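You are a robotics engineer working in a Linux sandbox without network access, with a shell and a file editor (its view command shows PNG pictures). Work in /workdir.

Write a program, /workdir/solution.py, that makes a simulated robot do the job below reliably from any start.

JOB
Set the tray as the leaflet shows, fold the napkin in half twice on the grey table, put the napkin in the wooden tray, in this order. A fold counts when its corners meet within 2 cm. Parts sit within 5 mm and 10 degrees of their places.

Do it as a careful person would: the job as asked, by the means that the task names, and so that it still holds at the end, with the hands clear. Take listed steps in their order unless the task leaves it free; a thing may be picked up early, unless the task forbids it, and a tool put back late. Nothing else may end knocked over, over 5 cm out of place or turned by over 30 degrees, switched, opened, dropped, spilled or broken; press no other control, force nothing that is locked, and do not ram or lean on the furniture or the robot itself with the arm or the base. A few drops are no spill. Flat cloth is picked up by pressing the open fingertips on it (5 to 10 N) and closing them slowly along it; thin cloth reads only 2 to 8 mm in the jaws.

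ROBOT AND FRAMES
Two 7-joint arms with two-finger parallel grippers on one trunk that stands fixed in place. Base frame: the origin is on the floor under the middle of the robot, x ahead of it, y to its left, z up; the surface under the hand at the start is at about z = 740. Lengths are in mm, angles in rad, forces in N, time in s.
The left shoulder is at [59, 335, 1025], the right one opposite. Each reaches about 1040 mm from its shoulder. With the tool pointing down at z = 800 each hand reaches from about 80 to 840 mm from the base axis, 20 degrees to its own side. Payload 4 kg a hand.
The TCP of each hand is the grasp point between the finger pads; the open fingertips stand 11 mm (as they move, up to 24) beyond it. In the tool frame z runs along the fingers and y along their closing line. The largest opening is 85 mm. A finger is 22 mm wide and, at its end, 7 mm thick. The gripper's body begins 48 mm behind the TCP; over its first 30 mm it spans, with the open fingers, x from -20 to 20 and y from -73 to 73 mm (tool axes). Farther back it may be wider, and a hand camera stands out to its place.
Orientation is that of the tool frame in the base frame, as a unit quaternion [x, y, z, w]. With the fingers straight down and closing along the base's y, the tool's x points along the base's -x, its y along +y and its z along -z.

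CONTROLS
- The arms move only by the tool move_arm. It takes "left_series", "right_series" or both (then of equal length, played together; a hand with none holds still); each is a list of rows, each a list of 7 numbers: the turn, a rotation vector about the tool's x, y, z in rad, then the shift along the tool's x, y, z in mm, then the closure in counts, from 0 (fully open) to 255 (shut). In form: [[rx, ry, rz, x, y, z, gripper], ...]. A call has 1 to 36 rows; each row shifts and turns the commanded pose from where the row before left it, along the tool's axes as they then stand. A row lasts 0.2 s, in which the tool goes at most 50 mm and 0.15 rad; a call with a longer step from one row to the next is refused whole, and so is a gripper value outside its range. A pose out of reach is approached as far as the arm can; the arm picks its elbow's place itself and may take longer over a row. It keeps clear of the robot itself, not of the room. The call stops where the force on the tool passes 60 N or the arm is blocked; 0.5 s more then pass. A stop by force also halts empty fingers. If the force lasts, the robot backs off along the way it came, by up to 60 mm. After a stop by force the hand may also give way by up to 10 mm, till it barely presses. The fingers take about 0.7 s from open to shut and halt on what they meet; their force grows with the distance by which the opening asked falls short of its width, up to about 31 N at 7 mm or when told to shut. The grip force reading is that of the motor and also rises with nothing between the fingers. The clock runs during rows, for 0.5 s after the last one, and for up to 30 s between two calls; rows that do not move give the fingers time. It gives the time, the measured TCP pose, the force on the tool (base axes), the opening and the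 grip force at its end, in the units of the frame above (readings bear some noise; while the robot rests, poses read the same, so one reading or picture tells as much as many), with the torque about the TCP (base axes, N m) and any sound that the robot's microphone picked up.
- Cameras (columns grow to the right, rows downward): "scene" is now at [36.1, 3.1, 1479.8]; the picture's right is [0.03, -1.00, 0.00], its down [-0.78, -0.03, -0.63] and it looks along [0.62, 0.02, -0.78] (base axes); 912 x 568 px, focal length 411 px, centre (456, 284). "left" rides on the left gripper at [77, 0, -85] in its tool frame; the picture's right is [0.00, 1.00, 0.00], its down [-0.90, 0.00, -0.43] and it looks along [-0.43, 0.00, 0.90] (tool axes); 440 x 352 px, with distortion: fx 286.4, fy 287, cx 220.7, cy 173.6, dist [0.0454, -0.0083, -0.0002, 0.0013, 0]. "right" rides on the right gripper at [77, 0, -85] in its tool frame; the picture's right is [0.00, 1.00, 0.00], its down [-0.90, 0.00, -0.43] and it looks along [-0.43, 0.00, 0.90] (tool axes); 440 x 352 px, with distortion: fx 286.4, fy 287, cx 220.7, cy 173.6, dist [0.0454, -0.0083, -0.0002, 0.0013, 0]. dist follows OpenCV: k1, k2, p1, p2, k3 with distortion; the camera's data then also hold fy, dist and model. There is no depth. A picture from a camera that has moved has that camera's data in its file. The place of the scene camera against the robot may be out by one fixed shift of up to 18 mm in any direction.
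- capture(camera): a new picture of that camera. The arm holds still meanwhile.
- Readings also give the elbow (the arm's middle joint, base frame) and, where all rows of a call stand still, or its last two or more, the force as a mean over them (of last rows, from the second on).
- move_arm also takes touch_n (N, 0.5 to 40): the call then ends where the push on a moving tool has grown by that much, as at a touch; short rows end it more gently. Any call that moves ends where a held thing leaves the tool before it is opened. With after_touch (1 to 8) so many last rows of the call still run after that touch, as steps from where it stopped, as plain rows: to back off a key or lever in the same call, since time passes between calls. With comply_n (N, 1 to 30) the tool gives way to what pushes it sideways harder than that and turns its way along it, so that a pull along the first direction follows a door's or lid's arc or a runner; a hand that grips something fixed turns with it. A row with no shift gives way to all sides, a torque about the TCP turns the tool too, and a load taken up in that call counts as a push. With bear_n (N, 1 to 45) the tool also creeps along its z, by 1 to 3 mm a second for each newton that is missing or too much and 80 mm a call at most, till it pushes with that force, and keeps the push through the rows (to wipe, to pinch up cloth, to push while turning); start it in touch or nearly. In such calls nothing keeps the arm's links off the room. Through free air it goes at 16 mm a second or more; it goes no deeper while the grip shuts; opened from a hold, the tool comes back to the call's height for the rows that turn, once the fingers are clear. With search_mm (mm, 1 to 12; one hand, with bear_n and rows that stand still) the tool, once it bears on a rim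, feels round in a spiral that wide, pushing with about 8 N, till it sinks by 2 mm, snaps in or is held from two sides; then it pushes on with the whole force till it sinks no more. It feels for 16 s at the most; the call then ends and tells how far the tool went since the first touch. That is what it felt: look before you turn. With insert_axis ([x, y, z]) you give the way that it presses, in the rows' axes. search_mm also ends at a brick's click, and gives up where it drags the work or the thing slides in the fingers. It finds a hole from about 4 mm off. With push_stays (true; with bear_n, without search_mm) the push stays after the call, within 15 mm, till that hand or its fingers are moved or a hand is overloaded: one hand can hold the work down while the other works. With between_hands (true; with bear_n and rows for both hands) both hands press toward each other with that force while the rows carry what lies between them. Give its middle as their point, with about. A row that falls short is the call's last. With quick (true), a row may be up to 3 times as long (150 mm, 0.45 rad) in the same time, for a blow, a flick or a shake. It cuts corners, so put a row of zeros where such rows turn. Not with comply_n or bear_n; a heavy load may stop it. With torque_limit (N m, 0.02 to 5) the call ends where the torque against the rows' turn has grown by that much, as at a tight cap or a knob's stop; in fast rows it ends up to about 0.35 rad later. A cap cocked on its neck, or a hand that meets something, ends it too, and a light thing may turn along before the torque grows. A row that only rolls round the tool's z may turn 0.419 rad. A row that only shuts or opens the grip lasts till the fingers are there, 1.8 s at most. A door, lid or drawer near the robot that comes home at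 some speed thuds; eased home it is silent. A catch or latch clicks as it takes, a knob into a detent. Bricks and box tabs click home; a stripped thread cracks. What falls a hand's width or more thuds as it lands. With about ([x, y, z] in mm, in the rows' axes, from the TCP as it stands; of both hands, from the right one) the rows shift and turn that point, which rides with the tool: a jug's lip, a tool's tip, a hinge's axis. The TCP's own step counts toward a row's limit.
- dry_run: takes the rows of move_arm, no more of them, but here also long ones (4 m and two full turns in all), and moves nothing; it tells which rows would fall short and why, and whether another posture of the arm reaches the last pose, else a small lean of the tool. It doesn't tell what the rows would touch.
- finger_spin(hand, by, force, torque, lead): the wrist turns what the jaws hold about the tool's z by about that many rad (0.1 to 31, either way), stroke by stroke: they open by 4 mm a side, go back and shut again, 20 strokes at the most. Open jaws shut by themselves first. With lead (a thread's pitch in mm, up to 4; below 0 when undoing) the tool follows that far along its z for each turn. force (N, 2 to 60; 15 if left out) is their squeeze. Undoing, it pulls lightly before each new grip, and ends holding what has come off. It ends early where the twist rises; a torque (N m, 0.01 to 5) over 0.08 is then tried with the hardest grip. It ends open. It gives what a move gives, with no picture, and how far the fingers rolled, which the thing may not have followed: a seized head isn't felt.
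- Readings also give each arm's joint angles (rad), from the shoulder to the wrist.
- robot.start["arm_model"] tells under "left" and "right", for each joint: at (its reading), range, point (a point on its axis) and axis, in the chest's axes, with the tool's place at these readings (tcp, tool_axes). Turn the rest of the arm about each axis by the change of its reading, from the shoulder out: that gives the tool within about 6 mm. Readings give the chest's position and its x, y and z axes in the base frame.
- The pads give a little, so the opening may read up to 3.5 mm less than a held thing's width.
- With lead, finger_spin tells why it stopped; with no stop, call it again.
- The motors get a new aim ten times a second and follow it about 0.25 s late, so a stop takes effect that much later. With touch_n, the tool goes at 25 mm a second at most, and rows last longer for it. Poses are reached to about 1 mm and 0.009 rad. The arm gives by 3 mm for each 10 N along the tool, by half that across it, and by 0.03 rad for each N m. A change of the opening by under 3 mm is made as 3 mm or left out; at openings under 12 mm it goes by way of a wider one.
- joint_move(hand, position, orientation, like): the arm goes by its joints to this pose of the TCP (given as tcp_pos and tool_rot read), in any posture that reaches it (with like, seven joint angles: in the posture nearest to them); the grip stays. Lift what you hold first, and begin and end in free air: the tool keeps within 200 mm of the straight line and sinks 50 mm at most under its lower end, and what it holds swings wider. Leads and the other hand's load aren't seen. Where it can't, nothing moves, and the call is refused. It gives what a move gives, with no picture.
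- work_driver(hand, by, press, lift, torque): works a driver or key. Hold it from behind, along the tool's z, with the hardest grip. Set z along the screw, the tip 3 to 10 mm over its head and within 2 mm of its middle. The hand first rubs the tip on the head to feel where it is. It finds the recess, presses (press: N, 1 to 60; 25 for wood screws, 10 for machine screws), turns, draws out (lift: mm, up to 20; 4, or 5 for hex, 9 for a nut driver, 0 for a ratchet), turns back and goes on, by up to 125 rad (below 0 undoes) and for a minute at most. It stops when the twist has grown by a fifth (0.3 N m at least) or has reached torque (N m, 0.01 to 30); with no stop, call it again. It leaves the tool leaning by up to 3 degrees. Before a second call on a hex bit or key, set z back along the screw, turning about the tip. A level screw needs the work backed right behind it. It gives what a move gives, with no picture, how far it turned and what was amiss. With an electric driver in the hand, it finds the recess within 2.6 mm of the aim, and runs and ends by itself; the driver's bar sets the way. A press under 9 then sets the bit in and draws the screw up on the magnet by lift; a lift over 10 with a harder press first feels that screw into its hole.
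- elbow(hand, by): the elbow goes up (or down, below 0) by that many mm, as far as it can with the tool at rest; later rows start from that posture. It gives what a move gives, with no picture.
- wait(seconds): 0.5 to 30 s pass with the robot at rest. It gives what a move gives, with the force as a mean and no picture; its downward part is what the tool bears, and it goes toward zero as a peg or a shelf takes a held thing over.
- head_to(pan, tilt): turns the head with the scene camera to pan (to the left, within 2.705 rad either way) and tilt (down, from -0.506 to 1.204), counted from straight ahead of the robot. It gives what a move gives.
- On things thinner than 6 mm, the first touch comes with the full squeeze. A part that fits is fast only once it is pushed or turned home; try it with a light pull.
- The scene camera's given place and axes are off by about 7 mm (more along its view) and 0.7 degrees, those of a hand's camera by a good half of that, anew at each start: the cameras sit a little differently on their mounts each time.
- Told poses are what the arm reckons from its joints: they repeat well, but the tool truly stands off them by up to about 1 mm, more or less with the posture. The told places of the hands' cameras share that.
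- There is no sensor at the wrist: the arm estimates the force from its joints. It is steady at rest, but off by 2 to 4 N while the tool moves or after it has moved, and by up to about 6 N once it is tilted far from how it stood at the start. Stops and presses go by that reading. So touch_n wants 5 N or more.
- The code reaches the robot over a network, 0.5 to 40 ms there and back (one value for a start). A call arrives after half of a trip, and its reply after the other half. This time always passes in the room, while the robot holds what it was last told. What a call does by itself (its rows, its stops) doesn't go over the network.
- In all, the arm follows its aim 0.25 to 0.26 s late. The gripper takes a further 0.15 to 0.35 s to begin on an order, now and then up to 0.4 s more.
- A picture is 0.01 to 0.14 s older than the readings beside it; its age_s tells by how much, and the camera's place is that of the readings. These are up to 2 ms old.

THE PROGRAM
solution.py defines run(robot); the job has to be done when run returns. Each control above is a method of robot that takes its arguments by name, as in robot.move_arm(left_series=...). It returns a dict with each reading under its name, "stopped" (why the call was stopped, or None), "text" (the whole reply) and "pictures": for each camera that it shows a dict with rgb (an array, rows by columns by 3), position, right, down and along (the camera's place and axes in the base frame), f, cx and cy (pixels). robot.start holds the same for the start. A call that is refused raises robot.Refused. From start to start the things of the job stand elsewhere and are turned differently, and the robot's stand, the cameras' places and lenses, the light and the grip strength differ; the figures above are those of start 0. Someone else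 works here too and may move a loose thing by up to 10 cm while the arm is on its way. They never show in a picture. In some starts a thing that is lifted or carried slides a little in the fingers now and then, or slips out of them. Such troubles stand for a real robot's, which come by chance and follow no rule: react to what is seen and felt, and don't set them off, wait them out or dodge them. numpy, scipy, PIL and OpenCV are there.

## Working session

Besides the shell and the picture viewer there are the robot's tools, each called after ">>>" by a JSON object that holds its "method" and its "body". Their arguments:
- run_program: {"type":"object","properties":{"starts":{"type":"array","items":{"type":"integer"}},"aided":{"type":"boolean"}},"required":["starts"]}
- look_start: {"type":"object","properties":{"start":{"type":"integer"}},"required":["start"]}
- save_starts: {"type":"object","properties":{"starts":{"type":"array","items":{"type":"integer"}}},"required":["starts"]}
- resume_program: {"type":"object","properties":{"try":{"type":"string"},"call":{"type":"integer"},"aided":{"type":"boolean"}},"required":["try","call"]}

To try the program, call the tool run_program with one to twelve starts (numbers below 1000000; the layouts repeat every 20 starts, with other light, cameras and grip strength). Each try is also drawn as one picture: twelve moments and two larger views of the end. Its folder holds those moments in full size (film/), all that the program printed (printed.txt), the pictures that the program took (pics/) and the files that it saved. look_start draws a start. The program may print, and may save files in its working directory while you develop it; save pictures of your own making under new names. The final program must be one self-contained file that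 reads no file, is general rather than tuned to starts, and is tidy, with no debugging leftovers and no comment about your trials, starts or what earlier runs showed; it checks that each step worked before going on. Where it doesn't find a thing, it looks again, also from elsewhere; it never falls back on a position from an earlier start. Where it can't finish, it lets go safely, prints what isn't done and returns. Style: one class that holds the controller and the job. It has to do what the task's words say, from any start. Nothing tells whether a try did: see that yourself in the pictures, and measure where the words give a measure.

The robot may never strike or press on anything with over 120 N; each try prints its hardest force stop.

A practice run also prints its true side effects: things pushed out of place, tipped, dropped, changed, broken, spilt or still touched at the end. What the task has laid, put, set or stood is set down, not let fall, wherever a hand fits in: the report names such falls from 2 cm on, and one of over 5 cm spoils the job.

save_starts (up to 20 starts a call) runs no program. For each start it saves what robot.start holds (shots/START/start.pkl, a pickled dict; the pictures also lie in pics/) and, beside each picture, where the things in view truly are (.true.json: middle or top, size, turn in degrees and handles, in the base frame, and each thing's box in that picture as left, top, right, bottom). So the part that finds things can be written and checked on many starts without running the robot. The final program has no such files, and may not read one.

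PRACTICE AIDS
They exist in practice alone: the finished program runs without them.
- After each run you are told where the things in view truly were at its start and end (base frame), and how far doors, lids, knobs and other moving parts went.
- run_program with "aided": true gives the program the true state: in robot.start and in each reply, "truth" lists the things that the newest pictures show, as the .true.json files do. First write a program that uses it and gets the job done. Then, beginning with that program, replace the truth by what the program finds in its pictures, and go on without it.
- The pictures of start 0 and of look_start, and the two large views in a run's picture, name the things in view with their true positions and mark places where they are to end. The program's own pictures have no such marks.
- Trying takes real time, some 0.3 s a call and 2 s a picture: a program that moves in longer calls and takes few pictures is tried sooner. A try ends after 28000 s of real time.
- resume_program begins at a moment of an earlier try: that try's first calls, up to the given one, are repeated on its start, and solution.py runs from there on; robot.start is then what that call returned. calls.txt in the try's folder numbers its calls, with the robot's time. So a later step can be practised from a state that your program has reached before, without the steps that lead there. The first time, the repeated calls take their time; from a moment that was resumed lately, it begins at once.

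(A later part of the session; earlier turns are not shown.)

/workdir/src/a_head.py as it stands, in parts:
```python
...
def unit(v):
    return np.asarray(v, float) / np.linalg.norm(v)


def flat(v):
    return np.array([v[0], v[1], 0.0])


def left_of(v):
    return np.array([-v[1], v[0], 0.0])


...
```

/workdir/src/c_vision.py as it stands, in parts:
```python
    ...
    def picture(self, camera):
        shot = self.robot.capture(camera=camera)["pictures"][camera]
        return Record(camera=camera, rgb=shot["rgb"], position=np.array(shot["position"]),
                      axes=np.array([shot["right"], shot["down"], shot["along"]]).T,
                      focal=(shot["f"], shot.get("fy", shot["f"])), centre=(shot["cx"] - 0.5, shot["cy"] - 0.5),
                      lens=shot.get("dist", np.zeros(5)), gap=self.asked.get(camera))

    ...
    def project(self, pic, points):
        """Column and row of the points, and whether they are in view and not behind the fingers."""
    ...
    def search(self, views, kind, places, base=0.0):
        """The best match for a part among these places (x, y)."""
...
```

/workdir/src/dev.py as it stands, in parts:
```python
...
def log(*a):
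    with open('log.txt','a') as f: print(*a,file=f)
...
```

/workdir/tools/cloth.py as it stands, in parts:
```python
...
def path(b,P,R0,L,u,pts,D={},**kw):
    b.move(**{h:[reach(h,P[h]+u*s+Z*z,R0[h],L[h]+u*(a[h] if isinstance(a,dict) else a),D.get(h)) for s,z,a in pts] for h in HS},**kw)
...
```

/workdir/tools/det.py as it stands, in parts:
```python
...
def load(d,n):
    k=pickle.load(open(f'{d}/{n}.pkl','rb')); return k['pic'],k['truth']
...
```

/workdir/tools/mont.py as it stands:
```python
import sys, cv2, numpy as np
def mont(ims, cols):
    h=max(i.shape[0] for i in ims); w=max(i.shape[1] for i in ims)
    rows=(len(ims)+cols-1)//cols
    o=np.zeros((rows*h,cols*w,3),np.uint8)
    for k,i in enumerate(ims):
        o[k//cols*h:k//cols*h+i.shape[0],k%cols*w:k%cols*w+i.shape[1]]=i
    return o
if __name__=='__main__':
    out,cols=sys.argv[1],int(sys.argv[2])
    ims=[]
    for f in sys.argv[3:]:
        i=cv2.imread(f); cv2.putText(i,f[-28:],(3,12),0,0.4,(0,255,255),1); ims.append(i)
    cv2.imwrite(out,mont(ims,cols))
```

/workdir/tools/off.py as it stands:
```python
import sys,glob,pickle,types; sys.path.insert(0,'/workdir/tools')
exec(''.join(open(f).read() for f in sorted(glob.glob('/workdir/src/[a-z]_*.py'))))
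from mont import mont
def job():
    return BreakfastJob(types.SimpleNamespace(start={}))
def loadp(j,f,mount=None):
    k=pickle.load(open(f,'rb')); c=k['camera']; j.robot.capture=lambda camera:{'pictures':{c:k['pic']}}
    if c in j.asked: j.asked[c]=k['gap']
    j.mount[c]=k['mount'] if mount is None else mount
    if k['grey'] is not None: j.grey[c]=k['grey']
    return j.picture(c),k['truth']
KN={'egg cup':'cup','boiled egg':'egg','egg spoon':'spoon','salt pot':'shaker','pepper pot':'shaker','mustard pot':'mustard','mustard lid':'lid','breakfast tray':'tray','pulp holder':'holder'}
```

```bash
cd /workdir && cat tools/edge.py tools/rs.sh tools/mk.sh tools/crop.py; ls exp; ls runs | sed 's/_start.*//' | sort | uniq -c | tr '\n' ' '; python3 - <<'E'
import pickle
for t in pickle.load(open('/workdir/runs/033_start173/p026.pkl','rb'))['truth']:
    if 'napkin' in t['name']: print(t)
E
```

```text
X=np.array([1.0,0,0]); Y=np.array([0,1.0,0])
def corners(b):
    n=[t for t in b.last.get('truth',[]) if t['name']=='napkin']
    return np.array(n[0]['own_corners'],float) if n else None
def edge_pose(E,R,w,n):
    y=R[:,1]*np.sign(R[:,1]@n); return E-tip(w)*R[:,2]-y*w/2,R
def fold1b(b,C,o,front,y0,over=30,w=45,f=8,gam=0.0,bias=0):
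    K=C[o]; right=(K[0]+K[1])/2; left=(K[3]+K[2])/2; u=unit(flat(left-right)); v=-perp(u)
    P={'right':flat(right)+u*15+v*bias+TZ*Z,'left':flat(left)-u*15+v*bias+TZ*Z}; D={'right':-u,'left':-u}
    R0={'right':tool(head(u)),'left':tool(head(-u))}; L={"right":-u*0,"left":np.zeros(3)}
    take(b,'f1',P,R0,L,w,f,D=D); H=152-w/2; span=np.linalg.norm(P['left']-P['right'])+4
    path(b,P,R0,L,v,[(0,30,0),(0,H+25,dict(left=0.2,right=0))],D,step=15)
    u=along(np.pi/2-gam); v=-perp(u); a=np.array([front,y0+13,TZ]); P={'right':a,'left':a+u*span}; D={'right':-u,'left':-u}
    R0={'right':tool(head(u)),'left':tool(head(-u))}; L={"right":-u*0,"left":np.zeros(3)}; r=H-over; A=lambda x:dict(left=0.35,right=x)
    path(b,P,R0,L,v,[(-12,H+25,A(0))],D,step=18); b.show('f1 up'); b.snap('scene','f1up')
    path(b,P,R0,L,v,[(-12,r+8,A(0))]+[(-10+(r+10)*np.sin(t),8+r*np.cos(t),A(0.25*t/1.57)) for t in np.linspace(0.3,1.57,5)],D,step=12); b.show('f1 down')
    b.move(**{h:[(None,None,cnt(30),1)] for h in HS})
    path(b,P,R0,L,v,[(r+20,50,A(0.25)),(r+20,90,A(0.1))],D,step=20)
    C1=view(b,'f1end',a+u*130+v*40); gaps('f1',C1[o],((0,1),(3,2)),u,v); log('over',front-C1[o][:,0])
    return C1
def overhang(c,front):
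    x=front-c[0]; z=max(TZ+1-c[2],0); return x if x<0 else np.hypot(x,z)*(1+0.08*min(z/30,1))
def shift(b,m,d,w=70,h='left'):
    p,R=reach(h,m+Z*14,tool(0),w=w); q,_=reach(h,m+d+Z*14,tool(0),w=w)
    swing(b,h,p+Z*100,R); b.go(h,(p,None,cnt(w)),(None,None,None,1),step=30); b.go(h,(None,None,None,5),bear_n=5); g=b.pose(h)[0]+d
    b.go(h,(g,),step=8,bear_n=5); b.go(h,(g+Z*100,))
def to_edge(b,C,o,front,ids,off,want=26):
    for i in range(3):
        K=C[o]; ov=np.mean([overhang(K[j],front) for j in ids]); log('overhang',round(ov),K[ids].tolist())
        if abs(ov-want)<4: break
        m=np.array([front-ov+85,K[ids,1].mean()+off,TZ]); shift(b,m,X*(ov-want)); C=view(b,'e%d'%i,m)
    return C
def clamp(b,c,front,tag,th=0.9,yaw=0.2,w=64,depth=26,out=16):
    """right hand takes the overhanging corner c by its faces"""
    h='right'; d=along(np.pi/2-yaw); R=tilted(tool(head(perp(d))),-d*th); n=-Z
    E=np.array([front-out,c[1]+depth,TZ]); at=lambda s,z,w1=w:edge_pose(E+d*s+Z*z,R,w1,n)
    swing(b,h,at(-50,90)[0],R); b.go(h,(*at(-55,-5),cnt(w)),at(-55,-38),step=20); b.snap(h,tag+'0')
    b.go(h,at(-6,-38),step=12); b.snap(h,tag+'1')
    b.go(h,at(0,-2),step=8); b.snap(h,tag+'2')
    ws=[w,48,32,16]
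    b.go(h,*[x for w1 in ws[1:] for x in (at(0,-2,w1),(None,None,cnt(w1),1))],(None,None,255,1)); b.snap(h,tag+'3'); b.show(tag+' shut',[h])
    p,R=b.pose(h); log('in hand',np.round((corners(b)-p)@R-[0,0,tip(0)]).tolist())
    return p+tip(0)*R[:,2],R
def fold2b(b,C,o,front,shift=45):
    K=C[o]; c=(K[0]+K[1])/2; e=(K[3]+K[2])/2; u=unit(flat(e-c)); v=-perp(u); c=flat(c)+TZ*Z; c[0]=front-np.mean([overhang(k,front) for k in K[:2]]); e[0]=front-np.mean([overhang(k,front) for k in K[2:]]); u=unit(flat(e-c)); v=-perp(u)
    h='left'; w=45; Pl=c+u*20+v*(151+6-w/2); Rl=tool(head(u)); p,R=reach(h,Pl+Z*7,Rl,u*0.15,w=w); swing(b,h,p+Z*130+v*30,R)
    Pr,Rr=clamp(b,c,front,'k')
    b.go(h,(p+Z*30,None,cnt(w)),(p,),(None,None,None,1)); pinch(b,[h],w,8); b.show('f2 shut'); b.snap(h,'k4'); Pr=flat(Pr)+TZ*Z
    def way(pts,dx=0,dy=0,**kw):
        b.move(right=[(Pr+u*(s+dy)+v*(x+dx)+Z*z-tip(0)*Rr[:,2],Rr) for x,s,z in pts],left=[reach('left',Pl+u*(s+dy)+v*(x+dx)+Z*z,Rl,u*0.15) for x,s,z in pts],**kw)
    x=50; s0=shift
    way([(10,5,30),(x,40,110),(x,50,200),(x,s0-60,305)],step=18); b.snap('scene','s0'); b.show('hang'); log(corners(b)[o])
    way([(x,s0-50,278),(x,s0-5,245),(x,s0+75,170),(x,s0+135,125),(x,s0+85,112)],step=14); b.snap('scene','s1'); b.snap('right','s2')
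    K=corners(b)[o]; t=(K[2]+K[3])/2-c; log('target',t@v,t@u); x=t@v; s0=t@u
    way([(x,s0+35,80),(x,s0+8,40),(x,s0,12)],step=12); b.snap('right','s3'); log(corners(b)[o]); b.show('down')
    p,R=b.pose('right'); E=p+tip(0)*R[:,2]
    b.move(right=[edge_pose(E,R,20,-Z),(None,None,cnt(20),1),edge_pose(E-u*40+Z*5,R,20,-Z),edge_pose(E-u*50+Z*60,R,20,-Z)],left=[(None,None,None,1)]*4,step=10)
    p,R=b.pose('left'); b.go('left',(None,None,cnt(30),1),(p+v*20+Z*45,),(p+v*20+Z*90,),step=15)
    C1=view(b,'f2end',c+u*(s0+75)+v*(x+60)); log('RES f2',rel(C1,o)); return C1
#!/bin/bash
for d in /workdir/runs/$1_*; do echo "$(grep -h PAR $d/log.txt | cut -c5-) s${d##*start} $(grep -hE 'RES|stopped|Error|SHORT' $d/log.txt | sed 's/RES/|/' | cut -c1-${2:-110} | tr '\n' ' ') $(grep -h Error $d/printed.txt | tail -1)"; done | sort
#!/bin/bash
cat /workdir/tools/base.py /workdir/tools/cloth.py /workdir/tools/edge.py $1 > /workdir/solution.py
import sys,glob; sys.path.insert(0,'/workdir/tools')
from mont import mont
import cv2,os
cols=int(sys.argv[1]); sc=float(sys.argv[2]); x0,y0,x1,y1=map(int,sys.argv[3].split(',')); ims=[]
for g in sys.argv[4:]:
    for f in sorted(glob.glob('/workdir/runs/'+g+'.png')):
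        i=cv2.resize(cv2.imread(f)[y0:y1,x0:x1],None,fx=sc,fy=sc,interpolation=cv2.INTER_CUBIC); cv2.putText(i,f.split('start')[-1][:-4],(3,14),0,0.45,(0,255,255),1); ims.append(i)
cv2.imwrite('/workdir/view/a.png',mont(ims,cols))
d1.py
e1.py
e10.py
e11.py
e12.py
e13.py
e14.py
e15.py
e2.py
e3.py
e4.py
e5.py
e6.py
e7.py
e8.py
e9.py
j.py
      1 002       1 003       4 004       6 005       3 006       3 007       3 008       2 009       1 010       6 011       2 012       6 013       1 014       6 015      12 016      12 017      12 018      12 019      11 020       1 021       1 022       1 023       1 024       1 025       1 026       1 027       1 028      12 029      12 030       3 031      12 032      10 033 {'name': 'napkin', 'centre': [605.0, 246.0, 740.0], 'corners': [[442.0, 108.0, 741.0], [745.0, 89.0, 741.0], [758.0, 391.0, 741.0], [455.0, 410.0, 741.0]], 'top_z': 742.0, 'own_corners': [[455.0, 410.0, 741.0], [442.0, 108.0, 741.0], [745.0, 89.0, 741.0], [758.0, 391.0, 741.0]], 'lies_open': 1.0}
```

```bash
cd /workdir && for r in 015 016 017 018 019 020; do echo "-- $r"; tools/rs.sh $r 90 | cut -c1-200; done; for r in 025 026 027 028; do echo "-- $r"; grep -hE "RES|GAP|in hand|target|stopped" runs/${r}_*/log.txt | cut -c1-150; done; cat exp/e14.py | head -30; pip list 2>/dev/null | tr -s ' ' | tr '\n' ';'
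```

```text
-- 015
(38, 7, 30, 10) s14   stopped: stopped in row 8 (right hand): the held thing left the tool; the commanded pose  
(44, 6, 36, 9) s12   stopped: stopped in row 10 (left hand): the held thing left the tool; the commanded pose  
(44, 8, 36, 12) s11   stopped: stopped in row 6 (left hand): the held thing left the tool; the commanded pose   
(50, 10, 45, 14) s1   stopped: stopped in row 4 (left hand): the held thing left the tool; the commanded pose   
(50, 7, 45, 11) s3   stopped: stopped in row 4 (left hand): the held thing left the tool; the commanded pose   
(56, 8, 54, 13) s13   stopped: stopped in row 7 (right hand): the held thing left the tool; the commanded pose  
-- 016
(42, 16, 24) (60, 8, 24, 6, True) s13   SHORT left [ -2.   0. -15.] []   SHORT right [ -2.  -0. -15.] []  
(42, 16, 24) (60, 8, 24, 6, True) s4   SHORT left [ -1.   1. -11.] []   SHORT right [ -0.  -1. -15.] []   stopped: stopped in row 9 (right hand): the held thing left the tool; the commanded pose  
(42, 9, 24) (32, 8, 24, 5, True) s12  
(42, 9, 24) (32, 8, 24, 5, True) s3   SHORT right [ -3.   3. -10.] []  
(50, 16, 24) (45, 16, 24, 6, True) s1   stopped: stopped in row 4 (right hand): the held thing left the tool; the commanded pose  
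(50, 16, 24) (45, 16, 24, 6, True) s11   SHORT left [ -2.   1. -12.] []   SHORT right [ -1.  -1. -11.] []   stopped: stopped in row 10 (left hand): the held thing left the tool; the commanded pose  
(50, 5, 24) (45, 4, 24, 6, True) s17  
(50, 5, 24) (45, 4, 24, 6, True) s7  
(50, 9, 24) (45, 8, 24, 6, True) s0  
(50, 9, 24) (45, 8, 24, 6, True) s8   SHORT right [ 5. -9. -3.] []  
(60, 9, 24) (45, 16, 24, 6, False) s14   SHORT right [ -1.   1. -11.] []   SHORT right [ -0.   1. -13.] []  
(60, 9, 24) (45, 16, 24, 6, False) s6   stopped: stopped in row 23 (left hand): the arm was blocked (upper arm on something outs  
-- 017
{'ins': 12} C 0 s3   SHORT right [ -0.  -1. -10.] []  
{'ins': 12} C 2 s8  
{'ins': 12} C 3 s14  
{'slow': True} C 0 s1  
{'slow': True} C 1 s7  
{'slow': True} C 3 s13   stopped: stopped in row 10 (left hand): the held thing left the tool; the commanded pose  
{'w': 44, 'f': 12, 'ins': 14, 'ln': 0.14} C 1 s4   SHORT right [ -1.  -1. -12.] []  
{'w': 44, 'f': 12, 'ins': 14, 'ln': 0.14} C 2 s11  
{'w': 44, 'f': 12, 'ins': 14, 'ln': 0.14} C 3 s17   SHORT left [ -2.  -1. -11.] []   SHORT right [ -1.   0. -13.] []  
{} C 0 s0  
{} C 1 s6   stopped: stopped in row 2 (left hand): the arm was blocked; the commanded pose is now th  
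{} C 2 s12  
-- 018
100 45 s12 | f1 301,18 295,23 -9,5 M310 | f2 w2/2 hang -17,-17 -4,3 -11,-17 -> 43,-21 14,-2 -8,6 M57 | a w4/2 hang -23,-33 2,-8 -9,-2 -> 43,-32 -1,-4 -2,4 M57 | b w4/2 hang -21,-34 3,-11 -6,2 -> 42,-3
100 45 s3 | f1 299,15 293,20 -10,3 M309 | f2 w4/2 hang -6,-34 0,6 -6,4 -> 35,-27 0,13 -51,6 M92  
100 55 s17 | f1 300,-30 292,-22 -10,5 M311 | f2 w3/3 hang -3,-44 -4,-25 4,3 -> 31,-44 12,-17 -24,17 M82 | a w5/4 hang -29,-39 -5,-20 -29,-9 -> 29,-39 11,-18 19,-9 M48 | b w4/4 hang -26,-49 -9,-34 -29,
100 55 s7 | f1 300,18 296,21 -8,4 M308 | f2 w11/10 hang 0,10 0,47 1,48 -> 143,-47 98,44 56,94 M165  
50 45 s0 | f1 303,4 295,10 -10,4 M313 | f2 w5/2 hang 0,47 15,31 15,56 -> 237,57 155,51 149,71 M243  
50 45 s8 | f1 300,12 294,16 -10,5 M310 | f2 w2/2 hang -6,9 2,-13 20,32 -> 6,23 5,-15 -33,38 M65 | a w7/2 hang 5,21 12,-8 23,27 -> 2,29 -9,-12 -36,43 M61 | b w2/2 hang 0,40 35,-26 10,62 -> 25,33 -14,-1
50 55 s13 | f1 300,4 295,8 -9,5 M309 | f2 w4/4 hang -23,-16 -23,-13 0,13 -> 7,-15 26,-11 -7,16 M42 | a w3/3 hang -25,-29 -25,-52 3,18 -> 7,-19 25,-40 -10,25 M73 | b w5/2 hang -6,-37 -2,-59 -6,6 -> -1,
50 55 s4 | f1 297,7 293,11 -11,5 M308 | f2 w4/2 hang -27,-14 1,-8 -5,9 -> -2,-15 -3,1 -6,14 M29 | a w4/2 hang 0,-7 12,8 3,25 -> 4,-5 15,28 2,39 M44 | b w1/1 hang 0,-5 8,32 0,42 -> 3,-5 14,29 -1,42 M47
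75 45 s1 | f1 299,10 293,14 -11,5 M310 | f2 w8/7 hang -3,-22 17,9 8,18 -> 9,-43 -6,28 -9,38 M83  
75 45 s11 | f1 300,2 295,8 -9,5 M309 | f2 w4/4 hang -17,-29 -17,-52 -3,4 -> 35,-27 25,-45 -4,13 M64 | a w7/6 hang -30,-29 -16,-27 -34,-11 -> 35,-30 20,-28 11,0 M46 | b w6/6 hang -30,-33 -17,-29 -36,-1
75 55 s14 | f1 299,15 294,19 -10,5 M309 | f2 w9/9 hang 0,-30 8,-12 7,20 -> 87,-58 72,12 65,8 M104  
75 55 s6 | f1 299,8 295,11 -9,5 M308 | f2 w8/2 hang -8,-30 -3,-20 11,8 -> 35,-30 10,-16 -22,28 M81 | a w2/2 hang 0,-62 21,-21 0,24 -> 10,-65 -24,3 -30,71 M141  
-- 019
55 0 18 0 s0 | f1 -9,5 -8,1 | f2 w2/3 31,4 28,17 4,0 M32   stopped: stopped in row 5 (left hand): the held thing left the tool; the commanded pose   
55 0 18 0.25 s8 | f1 -9,-1 -8,-1   SHORT right [ -1.   1. -10.] [] | f2 w4/9 24,8 34,30 38,43 M57 | a w0/0 22,6 37,27 42,39 M57  
55 8 40 0 s4 | f1 -13,16 -11,2   SHORT right [ -1.  -2. -11.] [] | f2 w5/9 48,45 63,140 20,89 M153  
55 8 40 0.2 s13 | f1 -8,0 -7,1   SHORT right [ -3.   1. -10.] [] | f2 w4/10 27,23 43,91 12,62 M100  
70 0 18 0 s1 | f1 -8,-1 -7,0 | f2 w4/4 15,-21 15,-16 -6,-1 M29 | a w0/0 6,-19 9,-17 22,5 M28  
70 0 18 0.25 s11 | f1 -9,2 -8,-1 | f2 w3/5 19,3 16,14 19,4 M21 | a w2/1 42,-14 48,31 46,2 M57  
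70 8 40 0 s6   stopped: stopped in row 1 (left hand): the arm was blocked (upper arm on something outsi  
70 8 40 0.2 s14 | f1 -7,0 -7,1   SHORT right [ -3.   1. -11.] [] | f2 w7/6 23,6 23,11 21,6 M25 | a w3/3 11,2 4,6 9,-13 M19  
85 0 18 0 s3 | f1 -15,16 -12,1   SHORT right [ -1.   0. -10.] [] | f2 w4/4 34,10 28,28 30,17 M39 | a w0/0 27,15 22,33 25,20 M39  
85 0 18 0.25 s12 | f1 -8,0 -7,1   SHORT right [-3.  3. -9.] [] | f2 w3/10 22,3 43,44 -47,57 M90  
85 8 40 0 s7 | f1 -8,1 -8,1   SHORT left [ -2.  -6. -10.] [] | f2 w3/10 22,9 6,49 -11,35 M49 | a w0/10 19,-2 38,34 17,39 M50  
85 8 40 0.2 s17 | f1 118,248 -35,9  
-- 020
(0,) s14 | w3 z45: -19,-21,1 -28,-47,1 z85: -34,-68,1 -26,-107,24 z125: -27,-128,7 -37,-127,76 z125  
(0,) s4 | w7 z45: -16,-31,1 -25,-29,1 z85: -8,-93,1 -13,-97,5 z125: -7,-123,41 -17,-121,51 z125: -  
(0,) s7 | w7 z45: -17,-34,1 -27,-33,1 z85: -2,-97,4 -17,-97,15 z125: -12,-113,51 -24,-114,64 z125:  
(1,) s12 | w4 z45: -9,-22,1 -18,-18,1 z85: -26,-54,3 -37,-46,8 z125: -12,-140,1 -37,-81,22 z125: -3  
(1,) s17 | w10 z45: -12,-23,1 -21,-21,1 z85: -29,-58,1 -36,-63,2 z125: -15,-133,2 -16,-127,6 z125:   
(50, 14, 0.6, 10) s11   stopped: stopped in row 13 (left hand): the arm was blocked; the commanded pose is now t  
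(50, 18, 0, 0) s0   SHORT right [-3.  4. -9.] []   stopped: stopped in row 16 (right hand): the force on the tool passed its limit at 62 N   
(50, 18, 0.3, 25) s3   stopped: stopped in row 14 (left hand): the arm was blocked; the commanded pose is now t  
(60, 16, 0.3, 25) s13   stopped: stopped in row 12 (left hand): the arm was blocked; the commanded pose is now t  
(60, 22, 0, 0) s8 | w3/6 44,-1 22,13 1,7 M44  
(60, 22, 0.6, 0) s1   stopped: stopped in row 10 (right hand): the held thing left the tool; the commanded pos  
-- 025
-- 026
f1 GAP 01(u+12 v-26)29 32(u+13 v-0)13
in hand [[45.0, 176.0, 210.0], [-2.0, 1.0, -22.0], [-30.0, -17.0, -23.0], [38.0, 171.0, 204.0]]
target 155.54138126514908 47.5
RES f2 88,75 40,28 -79,-7 M186
-- 027
f1 GAP 01(u+5 v-5)7 32(u+8 v-1)9
in hand [[86.0, 96.0, 240.0], [-6.0, -1.0, 3.0], [-9.0, -0.0, 1.0], [68.0, 98.0, 236.0]]
target 129.6245994052088 55.3511437083876
RES f2 26,6 -34,-9 -54,-3 M80
-- 028
f1 GAP 01(u+6 v-34)35 32(u+8 v-6)10
in hand [[63.0, 137.0, 228.0], [17.0, -1.0, -28.0], [-16.0, -1.0, -17.0], [58.0, 134.0, 220.0]]
target 100.07822017710629 44.6789752140138
RES f2 28,1 1,4 -21,8 M49
S=[0,1,3,4,6,7,8,11,12,13,14,17]
def classic(b,C,o,w,a,rl,drop):
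    K=C[o]; near=(K[0]+K[3])/2; far=(K[1]+K[2])/2; u=unit(flat(far-near)); v=perp(u); m=flat(near)+TZ*Z+u*a; Ln=np.linalg.norm(far-near)
    P={'left':m-v*16,'right':m-v*(149-20)+u*6}
    R0={'left':tool(head(v)),'right':tool(head(-v))}; L={'left':v*0.2,'right':-v*0.2}; D={'left':v,'right':-v}
    take(b,'f2',P,R0,L,w,9,D=D); ws='w%.0f/%.0f'%tuple(b.last[h+'_gripper_width'] for h in HS); b.snap('left','g0')
    lam=a+w/2; e=Ln-a-lam
    path(b,P,R0,L,u,[(10,30,0),(60,95,0),(130,112,0)],D,step=13); Ch=nap(b,'g1','left',quiet=True)
    path(b,P,R0,L,u,[(e-50,80,rl/2),(e-12,30+drop,rl),(e,12+drop,rl)],D,step=13); b.snap('left','g2')
    b.move(**{h:[(None,None,cnt(50),1)] for h in HS}); b.snap('left','g3')
    path(b,P,R0,L,u,[(e+25,55+drop,rl),(e+25,100,0)],D,step=15)
    C1=view(b,'g4',far-u*60-v*75); log('RES',ws,rel(C1,o))
def corner(b,C,o,across):
    K=C[o]; near=(K[0]+K[3])/2; far=(K[1]+K[2])/2; u=unit(flat(far-near)); v=perp(u); m=flat(near)+TZ*Z; h='right'; w=48
    if across: P=m+u*24-v*(149+6-w/2); R0=tool(head(u)); l=np.zeros(3)
    else: P=m+u*24-v*(149-20); R0=tool(head(-v)); l=-v*0.2
    swing(b,'left',*reach('left',m+v*10+Z*110-u*20,tool(head(v)),v*0.4),0)
    p,R=reach(h,P+Z*7,R0,l,d=-v,w=w); swing(b,h,p+Z*100,R); b.go(h,(p+Z*30,None,cnt(w)),(p,),(None,None,None,1)); pinch(b,[h],w,8); s='w%.0f'%b.last[h+'_gripper_width']
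    for i,(x,z) in enumerate([(0,45),(0,85),(0,125),(-30,125),(-30,165)]):
        b.go(h,reach(h,P+u*x+Z*z,R0,l-v*0.2,d=-v),step=12); C1=nap(b,'g%d'%i,'left',quiet=True)
        if C1 is not None: C1=C1[o]-m; s+=' z%d: '%z+' '.join('%d,%d,%d'%(c@u,c@v,c[2]) for c in C1[[0,3]])
    log('RES',s); b.go(h,reach(h,P-u*30+Z*20,R0,l,d=-v),(None,None,0,1),reach(h,P-u*30+Z*100,R0,l,d=-v))
def main(b):
    k=S.index(START%20); V=[(50,18,0,0),(60,22,0.6,0),(50,18,0.3,25),(0,),(1,),(0,),(60,22,0,0),(50,14,0.6,10),(1,),(60,16,0.3,25),(0,),(1,)][k]; log('PAR',V)
    C,o=begin(b); C=fold1(b,C,o)
    (classic if len(V)>1 else corner)(b,C,o,*V)
```

```bash
cd /workdir && python3 - <<'E'
import glob,pickle,numpy as np,re
def head(v): return np.arctan2(v[1],v[0])
def wrap(a): return (a+np.pi)%(2*np.pi)-np.pi
def order(C):
    d=C-C.mean(0); i=int(np.argmin(d[:,0]+d[:,1])); return np.argsort(wrap(np.arctan2(d[:,1],d[:,0])-head(d[i])+0.1)%(2*np.pi))
def C(f):
    try: return np.array([t for t in pickle.load(open(f,'rb'))['truth'] if t['name']=='napkin'][0]['own_corners'])
    except Exception: return None
for d in sorted(glob.glob('runs/01[1367]_*')):
    n0=C(d+'/n0.pkl')
    if n0 is None or C(d+'/f2end.pkl') is None: continue
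    o=order(n0); f1=C(d+'/f1end.pkl')[o]; u=f1[1]+f1[2]-f1[0]-f1[3]; u=u[:2]/np.linalg.norm(u[:2]); R=np.array([u,[-u[1],u[0]]])
    s='%s o%d f1 %s %s'%(d[5:],o[0],(R@(f1[3]-f1[0])[:2]).round().astype(int),(R@(f1[2]-f1[1])[:2]).round().astype(int))
    for t in 'f2end','cend':
        K=C(d+'/%s.pkl'%t)
        if K is None: continue
        K=K[o]; s+=' | '+' '.join('%d,%d'%tuple((R@(k-K[0])[:2]).round()) for k in K[1:])+' z'+''.join('%d.'%(k[2]-K[:,2].min()) for k in K)+' M%d'%max(np.linalg.norm(a-b) for a in K for b in K)
    p=re.search('PAR(.*)',open(d+'/log.txt').read()); print(s,p.group(1)[:40] if p else '')
E
python3 tools/crop.py 4 0.8 20,0,420,330 '017_start[0138]/f2end' '017_start1[24]/f2end' '017_start[03]/f1end'
```

```text
011_start40 o1 f1 [-18 265] [  0 -13] | 206,139 205,127 -22,264 z0.0.1.0. M264 | 16,133 -4,118 9,117 z1.11.2.0. M134 
013_start0 o1 f1 [-7  4] [-7  3] | 0,9 -9,18 -8,14 z0.2.0.0. M19 | 1,20 -26,30 -11,2 z1.0.0.0. M39 
013_start22 o1 f1 [-9  5] [-8  7] | 4,7 -6,10 -10,21 z0.0.3.0. M22 | -3,-12 -4,-3 -5,18 z1.0.2.0. M30 
013_start27 o1 f1 [-9  5] [-5  6] | 2,7 -6,15 -8,14 z0.1.1.0. M16 | 8,-5 -14,10 15,0 z1.2.0.0. M30 
013_start36 o1 f1 [-11   3] [-7  5] | 5,19 -18,30 -8,13 z0.0.0.0. M34 | 2,15 -40,35 0,7 z1.1.0.1. M53 
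013_start5 o1 f1 [-5  5] [-3  0] | 1,7 -3,7 -7,12 z0.0.2.0. M13 | 3,6 -32,36 -18,27 z0.0.0.0. M48 
013_start9 o1 f1 [-6  6] [-5  4] | 5,17 -9,27 -4,14 z0.0.0.0. M28 | 12,23 -17,37 -11,14 z0.0.0.0. M40 
016_start0 o1 f1 [-22 -28] [-22   3] | 34,-27 8,-20 4,-22 z7.0.1.0. M44 | 34,-63 -19,-33 9,-23 z8.0.1.0. M72  (50, 9, 24) (45, 8, 24, 6, True)
016_start11 o1 f1 [-11   6] [-7  5] | 4,22 -12,30 -11,16 z0.0.0.0. M32  (50, 16, 24) (45, 16, 24, 6, True)
016_start12 o1 f1 [-5  6] [-4  5] | 9,20 3,25 0,20 z9.1.14.0. M25 | 9,24 29,56 6,64 z5.0.0.0. M64  (42, 9, 24) (32, 8, 24, 5, True)
016_start13 o1 f1 [-12  -9] [-10  -2] | 36,12 10,35 5,25 z1.0.0.0. M38 | 4,-23 31,101 35,80 z0.1.1.1. M126  (42, 16, 24) (60, 8, 24, 6, True)
016_start14 o1 f1 [-10   6] [-7  5] | 10,-3 -8,9 -14,20 z0.0.0.0. M33 | 10,-9 2,9 -20,31 z0.0.0.0. M49  (60, 9, 24) (45, 16, 24, 6, False)
016_start17 o1 f1 [-10   5] [-7  4] | 87,-5 45,50 24,65 z0.1.1.1. M94 | 63,9 19,61 0,69 z0.3.13.27. M90  (50, 5, 24) (45, 4, 24, 6, True)
016_start3 o1 f1 [-24 -28] [-22   3] | 32,50 16,58 -7,90 z0.0.0.0. M89 | -6,14 49,-15 48,35 z0.6.15.9. M62  (42, 9, 24) (32, 8, 24, 5, True)
016_start4 o1 f1 [-15  -9] [-13   5] | 52,4 43,49 10,66 z0.21.0.0. M78  (42, 16, 24) (60, 8, 24, 6, True)
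016_start7 o1 f1 [-9  6] [-5  4] | 95,18 51,84 50,86 z0.1.1.1. M99 | 76,-4 50,76 49,123 z6.8.7.0. M132  (50, 5, 24) (45, 4, 24, 6, True)
016_start8 o1 f1 [-8  6] [-4  6] | 2,-3 -6,8 -13,12 z0.0.0.0. M21 | 1,-6 2,12 -6,9 z0.0.0.0. M17  (50, 9, 24) (45, 8, 24, 6, True)
017_start0 o1 f1 [-10   6] [-7  6] | 3,14 -6,24 -11,8 z0.0.1.3. M25 | 34,-20 -1,7 -31,-3 z0.1.0.0. M67  {} C 0
017_start1 o1 f1 [-11   6] [-6  4] | 3,12 -3,14 -53,18 z0.0.0.0. M56 | 3,12 -3,13 -48,17 z1.1.1.0. M51  {'slow': True} C 0
017_start11 o1 f1 [-9  5] [-4  4] | 48,32 42,76 20,95 z0.1.1.1. M96 | 16,32 -28,117 34,105 z21.10.15.0. M120  {'w': 44, 'f': 12, 'ins': 14, 'ln': 0.1
017_start12 o1 f1 [-9  6] [-6  5] | 1,14 -14,22 -14,18 z0.0.0.0. M25 | 9,-98 -98,-4 -74,6 z2.28.0.2. M145  {} C 2
017_start13 o1 f1 [-9  6] [-5  3] | 0,10 -10,21 -10,16 z0.1.0.0. M23  {'slow': True} C 3
017_start14 o1 f1 [-10   4] [-6  3] | 11,23 -38,74 -33,56 z0.0.0.0. M83 | 1,-1 -38,39 -24,29 z0.1.30.22. M62  {'ins': 12} C 3
017_start17 o1 f1 [-12   0] [-12   9] | 9,16 -9,26 -7,17 z0.0.0.0. M27 | 1,15 -22,24 -2,9 z0.0.0.0. M32  {'w': 44, 'f': 12, 'ins': 14, 'ln': 0.1
017_start3 o1 f1 [-9  5] [-6  4] | 2,25 -23,31 -8,15 z0.0.0.0. M39 | 35,-30 10,-13 -21,14 z1.0.0.8. M71  {'ins': 12} C 0
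017_start4 o1 f1 [-10   4] [-5  5] | 90,4 34,94 35,84 z0.1.1.1. M105 | 8,31 25,125 -5,98 z0.1.1.2. M127  {'w': 44, 'f': 12, 'ins': 14, 'ln': 0.1
017_start7 o1 f1 [-6  4] [-5  2] | 0,22 -8,27 -9,13 z0.0.0.0. M28 | 3,13 -5,11 -8,10 z0.0.2.0. M13  {'slow': True} C 1
017_start8 o1 f1 [-9  4] [-5  5] | 2,7 -14,20 -7,12 z1.2.1.0. M24 | 11,-152 -125,-34 -32,16 z18.46.10.0. M182  {'ins': 12} C 2
```

View /workdir/view/a.png

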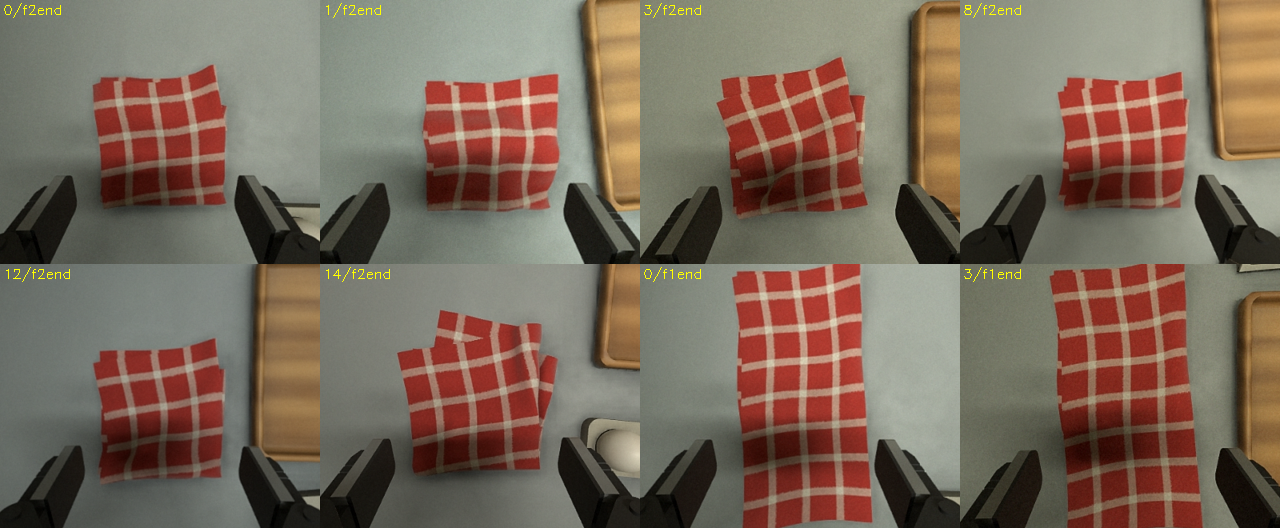

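```bash
cd /workdir && python3 - <<'E'
import cv2,numpy as np,sys
sys.path.insert(0,'tools'); from mont import mont
ims=[]
for s in (12,8,7):
    for t in ('f2up','cup','cover'):
        i=cv2.imread('runs/017_start%d/%s.png'%(s,t)); r=(i[:,:,2].astype(int)>1.8*i[:,:,1])&(i[:,:,2]>50); r=cv2.blur(np.float32(r),(61,61)); y,x=np.unravel_index(r.argmax(),r.shape)
        y=np.clip(y,70,490);x=np.clip(x,80,830); ims.append(cv2.resize(i[y-70:y+70,x-80:x+80],(320,280),interpolation=cv2.INTER_CUBIC))
    ims.append(cv2.resize(cv2.imread('runs/017_start%d/cend.png'%s),(320,256)))
cv2.imwrite('view/a.png',mont(ims,4))
E
tail -7 runs/017_start12/log.txt | cut -c1-200
```

```text
c over t 172.4 EY207 l [700, 5, 922] Fz0.2 w1.9 ey207 r [697, -122, 923] Fz-1.1 w4.1 ey-220
c down t 177.0 EY203 l [550, 8, 779] Fz2.5 w1.9 ey203 r [548, -120, 780] Fz1.9 w4.3 ey-187
c end t 190.9 EY321 l [500, 250, 1000] Fz-1.2 w30.0 ey321 r [587, -60, 910] Fz0.5 w84.7 ey-209
cend [[560,26,765],[634,24,765],[648,-73,791],[536,15,763]] top 808.0 open 0.27 d03 26
c GAP 03(u-74 v-1)74 12(u-114 v-86)145 01(u+16 v+97)101 32(u-24 v+11)26 02(u-98 v+11)98 31(u+90 v+97)135
corner at [25. 58.]
real 723
```

View /workdir/view/a.png

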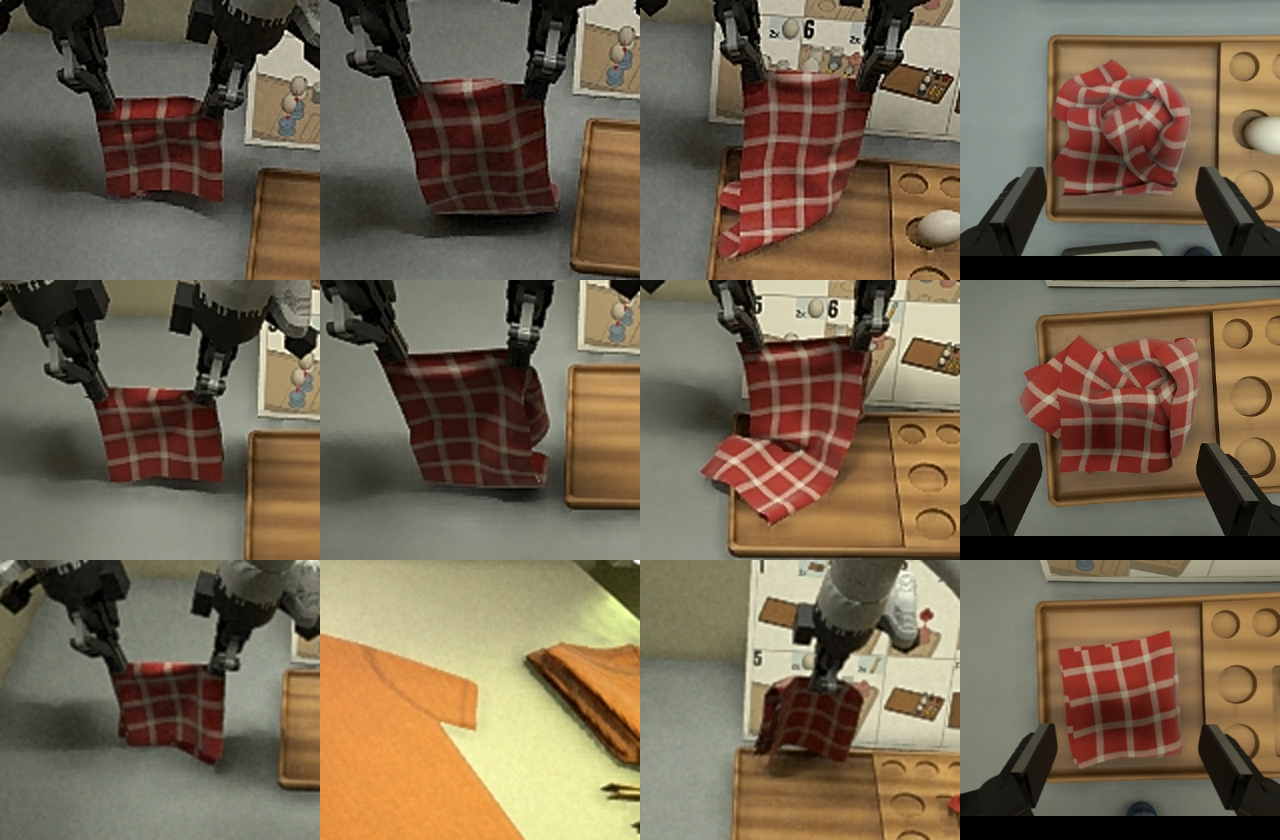

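```bash
cd /workdir && grep -l "carry1" exp/*; cat $(grep -l carry1 exp/* | head -1); cat exp/e12.py; python3 - <<'E'
import cv2,numpy as np,sys
sys.path.insert(0,'tools'); from mont import mont
ims=[]
for s in (0,1,3):
    ims.append(cv2.resize(cv2.imread('runs/017_start%d/f2end.png'%s),(320,256)))
    for t in ('cup','cover'):
        i=cv2.imread('runs/017_start%d/%s.png'%(s,t))[:,:620]; r=(i[:,:,2].astype(int)>1.8*i[:,:,1])&(i[:,:,2]>50); r=cv2.blur(np.float32(r),(61,61)); y,x=np.unravel_index(r.argmax(),r.shape)
        y=np.clip(y,70,490);x=np.clip(x,80,540); ims.append(cv2.resize(i[y-70:y+70,x-80:x+80],(320,280),interpolation=cv2.INTER_CUBIC))
    ims.append(cv2.resize(cv2.imread('runs/017_start%d/cend.png'%s),(320,256)))
cv2.imwrite('view/a.png',mont(ims,4))
E
```

```text
exp/e9.py
F=[dict(),dict(slow=True),dict(ins=12),dict(w=44,f=12,ins=14,ln=0.14)]
S=[0,1,3,4,6,7,8,11,12,13,14,17]
def main(b):
    k=S.index(START%20); p2=F[k%4]; cv=k//3; log('PAR',p2,'C',cv)
    C,o=begin(b)
    C=fold1(b,C,o)
    C,u,v=fold2(b,C,o,**p2); t=b.truth('wooden tray')[0]
    if cv<2: carry1(b,C,o,u,v,t,cv==1)
    elif cv==2: carry(b,C,o,u,v,t,out=8,scoop=False,far=True)
    else: C=jog(b,C,u,v,'jog'); carry(b,C,o,u,v,t,ins=16)
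S=[0,1,3,4,6,7,8,11,12,13,14,17]
def main(b):
    k=S.index(START%20); ins=[50,75,100][k%3]; w=[45,55][k//3%2]; log('PAR',ins,w)
    C,o=begin(b)
    C=fold1(b,C,o); log('RES f1',rel(C,o))
    K=C[o]; near=(K[0]+K[3])/2; far=(K[1]+K[2])/2; u=unit(flat(near-far)); v=-perp(u); m=flat(near+far)/2+TZ*Z-v*ins
    C=hang1(b,'f2',o,m,u,152-w/2,95,92,w=w,f=9)
    for t in 'ab':
        if np.ptp(C,axis=0).max()>70: break
        m=flat(C.mean(0))+TZ*Z+u*(148+6-22.5)-v*74
        C=hang1(b,t,o,m,u,123,170,-30)
```

View /workdir/view/a.png

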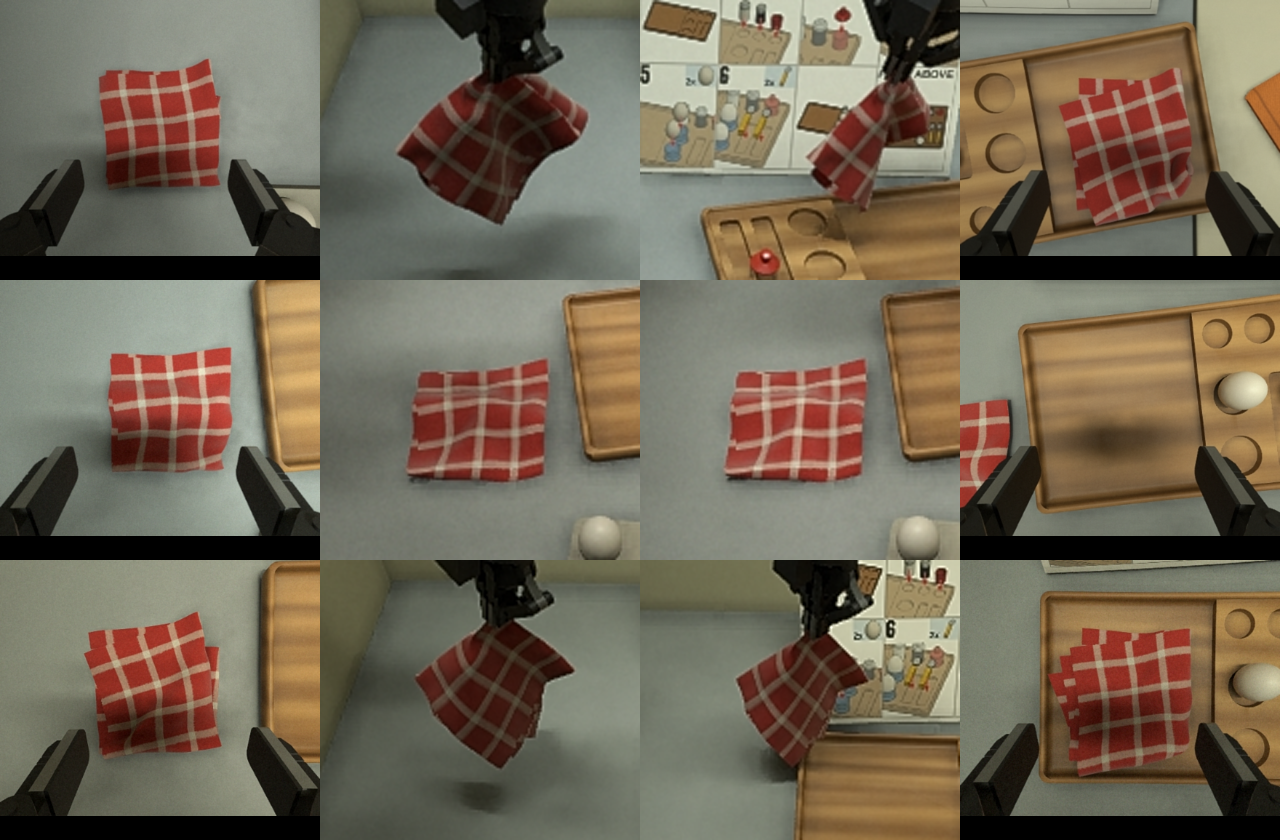

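```bash
cd /workdir && python3 - <<'E'
import glob,pickle,numpy as np,re
def head(v): return np.arctan2(v[1],v[0])
def wrap(a): return (a+np.pi)%(2*np.pi)-np.pi
def order(C):
    d=C-C.mean(0); i=int(np.argmin(d[:,0]+d[:,1])); return np.argsort(wrap(np.arctan2(d[:,1],d[:,0])-head(d[i])+0.1)%(2*np.pi))
def C(f):
    try: return np.array([t for t in pickle.load(open(f,'rb'))['truth'] if t['name']=='napkin'][0]['own_corners'])
    except Exception: return None
for d in sorted(glob.glob('runs/01[367]_*')):
    n0=C(d+'/n0.pkl')
    if n0 is None or C(d+'/f2end.pkl') is None or C(d+'/f2up.pkl') is None: continue
    o=order(n0); H=C(d+'/f2up.pkl')[o]; K=C(d+'/f2end.pkl')[o]; L=pickle.load(open(d+'/f2up.pkl','rb'))['last']
    if max(np.linalg.norm(a-b) for a in K for b in K)>40: continue
    p=np.array(L['left_tcp_pos'])
    print(d[5:],'w',L['left_gripper_width'],L['right_gripper_width'],'hang(down,y,x)',' '.join('%d,%d,%d'%(-x[2],x[1],x[0]) for x in H-p),'| laid',' '.join('%d,%d'%tuple(x[:2]) for x in (K-K[0])[1:]))
E
python3 - <<'E'
import sys; sys.path.insert(0,'/workdir/tools')
exec(open('/workdir/tools/off.py').read())
j=job(); ims=[]
for f in ('runs/017_start0/n1','runs/017_start3/n1','runs/017_start8/n1'):
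    k=pickle.load(open(f+'.pkl','rb')); j.robot.capture=lambda camera:{'pictures':{'left':k['pic']}}; j.asked['left']=None; pic=j.picture('left')
    C=np.array([t for t in k['truth'] if t['name']=='napkin'][0]['own_corners']); c=C.mean(0); u=unit(flat(C[3]+C[2]-C[0]-C[1])); v=left_of(u)
    a,b=np.meshgrid(np.arange(180,-180,-0.85),np.arange(180,-180,-0.85),indexing='ij'); P=c+a[...,None]*u+b[...,None]*v
    col,row,_=j.project(pic,P); ims.append(cv2.remap(pic.rgb[:,:,::-1],np.float32(col),np.float32(row),1)); print(np.round(np.c_[(C-c)@u,(C-c)@v]).tolist())
cv2.imwrite('view/a.png',np.hstack(ims))
E
```

```text
013_start0 w 3.2 4.4 hang(down,y,x) 161,-3,-12 162,0,5 151,-1,6 158,7,-14 | laid -1,9 -10,17 -9,13
013_start22 w 2.3 8.2 hang(down,y,x) 165,-22,-2 166,-25,5 153,-36,5 160,-11,-8 | laid 4,7 -7,10 -11,20
013_start27 w 3.2 2.8 hang(down,y,x) 164,-7,0 164,-7,10 154,-6,9 159,4,-2 | laid 2,7 -6,15 -8,14
013_start36 w 3.3 3.0 hang(down,y,x) 162,-4,-1 165,6,3 140,24,2 158,7,-3 | laid 4,19 -19,29 -8,13
013_start5 w 2.5 9.7 hang(down,y,x) 169,-16,3 167,-14,4 158,-23,9 164,-7,-1 | laid 0,7 -4,7 -8,11
013_start9 w 4.3 3.6 hang(down,y,x) 164,0,0 163,15,3 144,27,15 157,11,0 | laid 5,17 -9,27 -4,14
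016_start11 w 2.5 3.5 hang(down,y,x) 163,-3,-18 163,15,-17 149,25,3 159,6,-17 | laid 3,22 -13,30 -12,16
016_start12 w 4.3 4.1 hang(down,y,x) 163,6,-7 164,23,-9 151,29,-9 158,17,-11 | laid 3,22 -4,25 -6,19
016_start13 w 1.9 3.5 hang(down,y,x) 164,-7,-25 164,11,-17 143,29,8 152,12,-16 | laid 36,13 9,35 5,25
016_start14 w 2.8 2.5 hang(down,y,x) 153,19,-4 159,12,14 140,22,18 144,37,-4 | laid 10,-3 -8,9 -15,19
016_start8 w 2.5 2.9 hang(down,y,x) 160,13,6 164,4,8 150,16,10 160,18,-3 | laid 3,-2 -8,6 -16,7
017_start0 w 4.0 6.0 hang(down,y,x) 163,-8,-7 163,0,7 149,3,5 156,10,-11 | laid 2,14 -7,24 -11,8
017_start12 w 3.1 6.0 hang(down,y,x) 163,-6,-8 165,-1,6 148,1,5 157,8,-9 | laid 0,14 -15,21 -15,17
017_start13 w 4.1 7.3 hang(down,y,x) 163,-2,-5 163,-1,6 146,7,4 159,15,-8 | laid 0,10 -10,21 -10,16
017_start17 w 2.4 1.9 hang(down,y,x) 165,-1,5 167,10,10 142,17,35 156,11,6 | laid 11,15 -6,27 -5,18
017_start3 w 3.6 2.0 hang(down,y,x) 161,2,-6 161,15,0 132,28,15 158,12,-7 | laid 1,25 -25,30 -9,15
017_start7 w 3.2 4.4 hang(down,y,x) 164,-4,-5 165,9,-4 150,21,0 158,3,-8 | laid -1,22 -9,27 -10,13
017_start8 w 2.5 3.2 hang(down,y,x) 161,-3,-13 164,-8,-6 146,0,-4 160,6,-14 | laid 2,7 -15,19 -8,12
[[-154.0, 151.0], [-149.0, -151.0], [155.0, -151.0], [149.0, 151.0]]
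[[-153.0, 151.0], [-149.0, -151.0], [154.0, -151.0], [148.0, 151.0]]
[[-153.0, 151.0], [-149.0, -151.0], [154.0, -151.0], [148.0, 151.0]]
```

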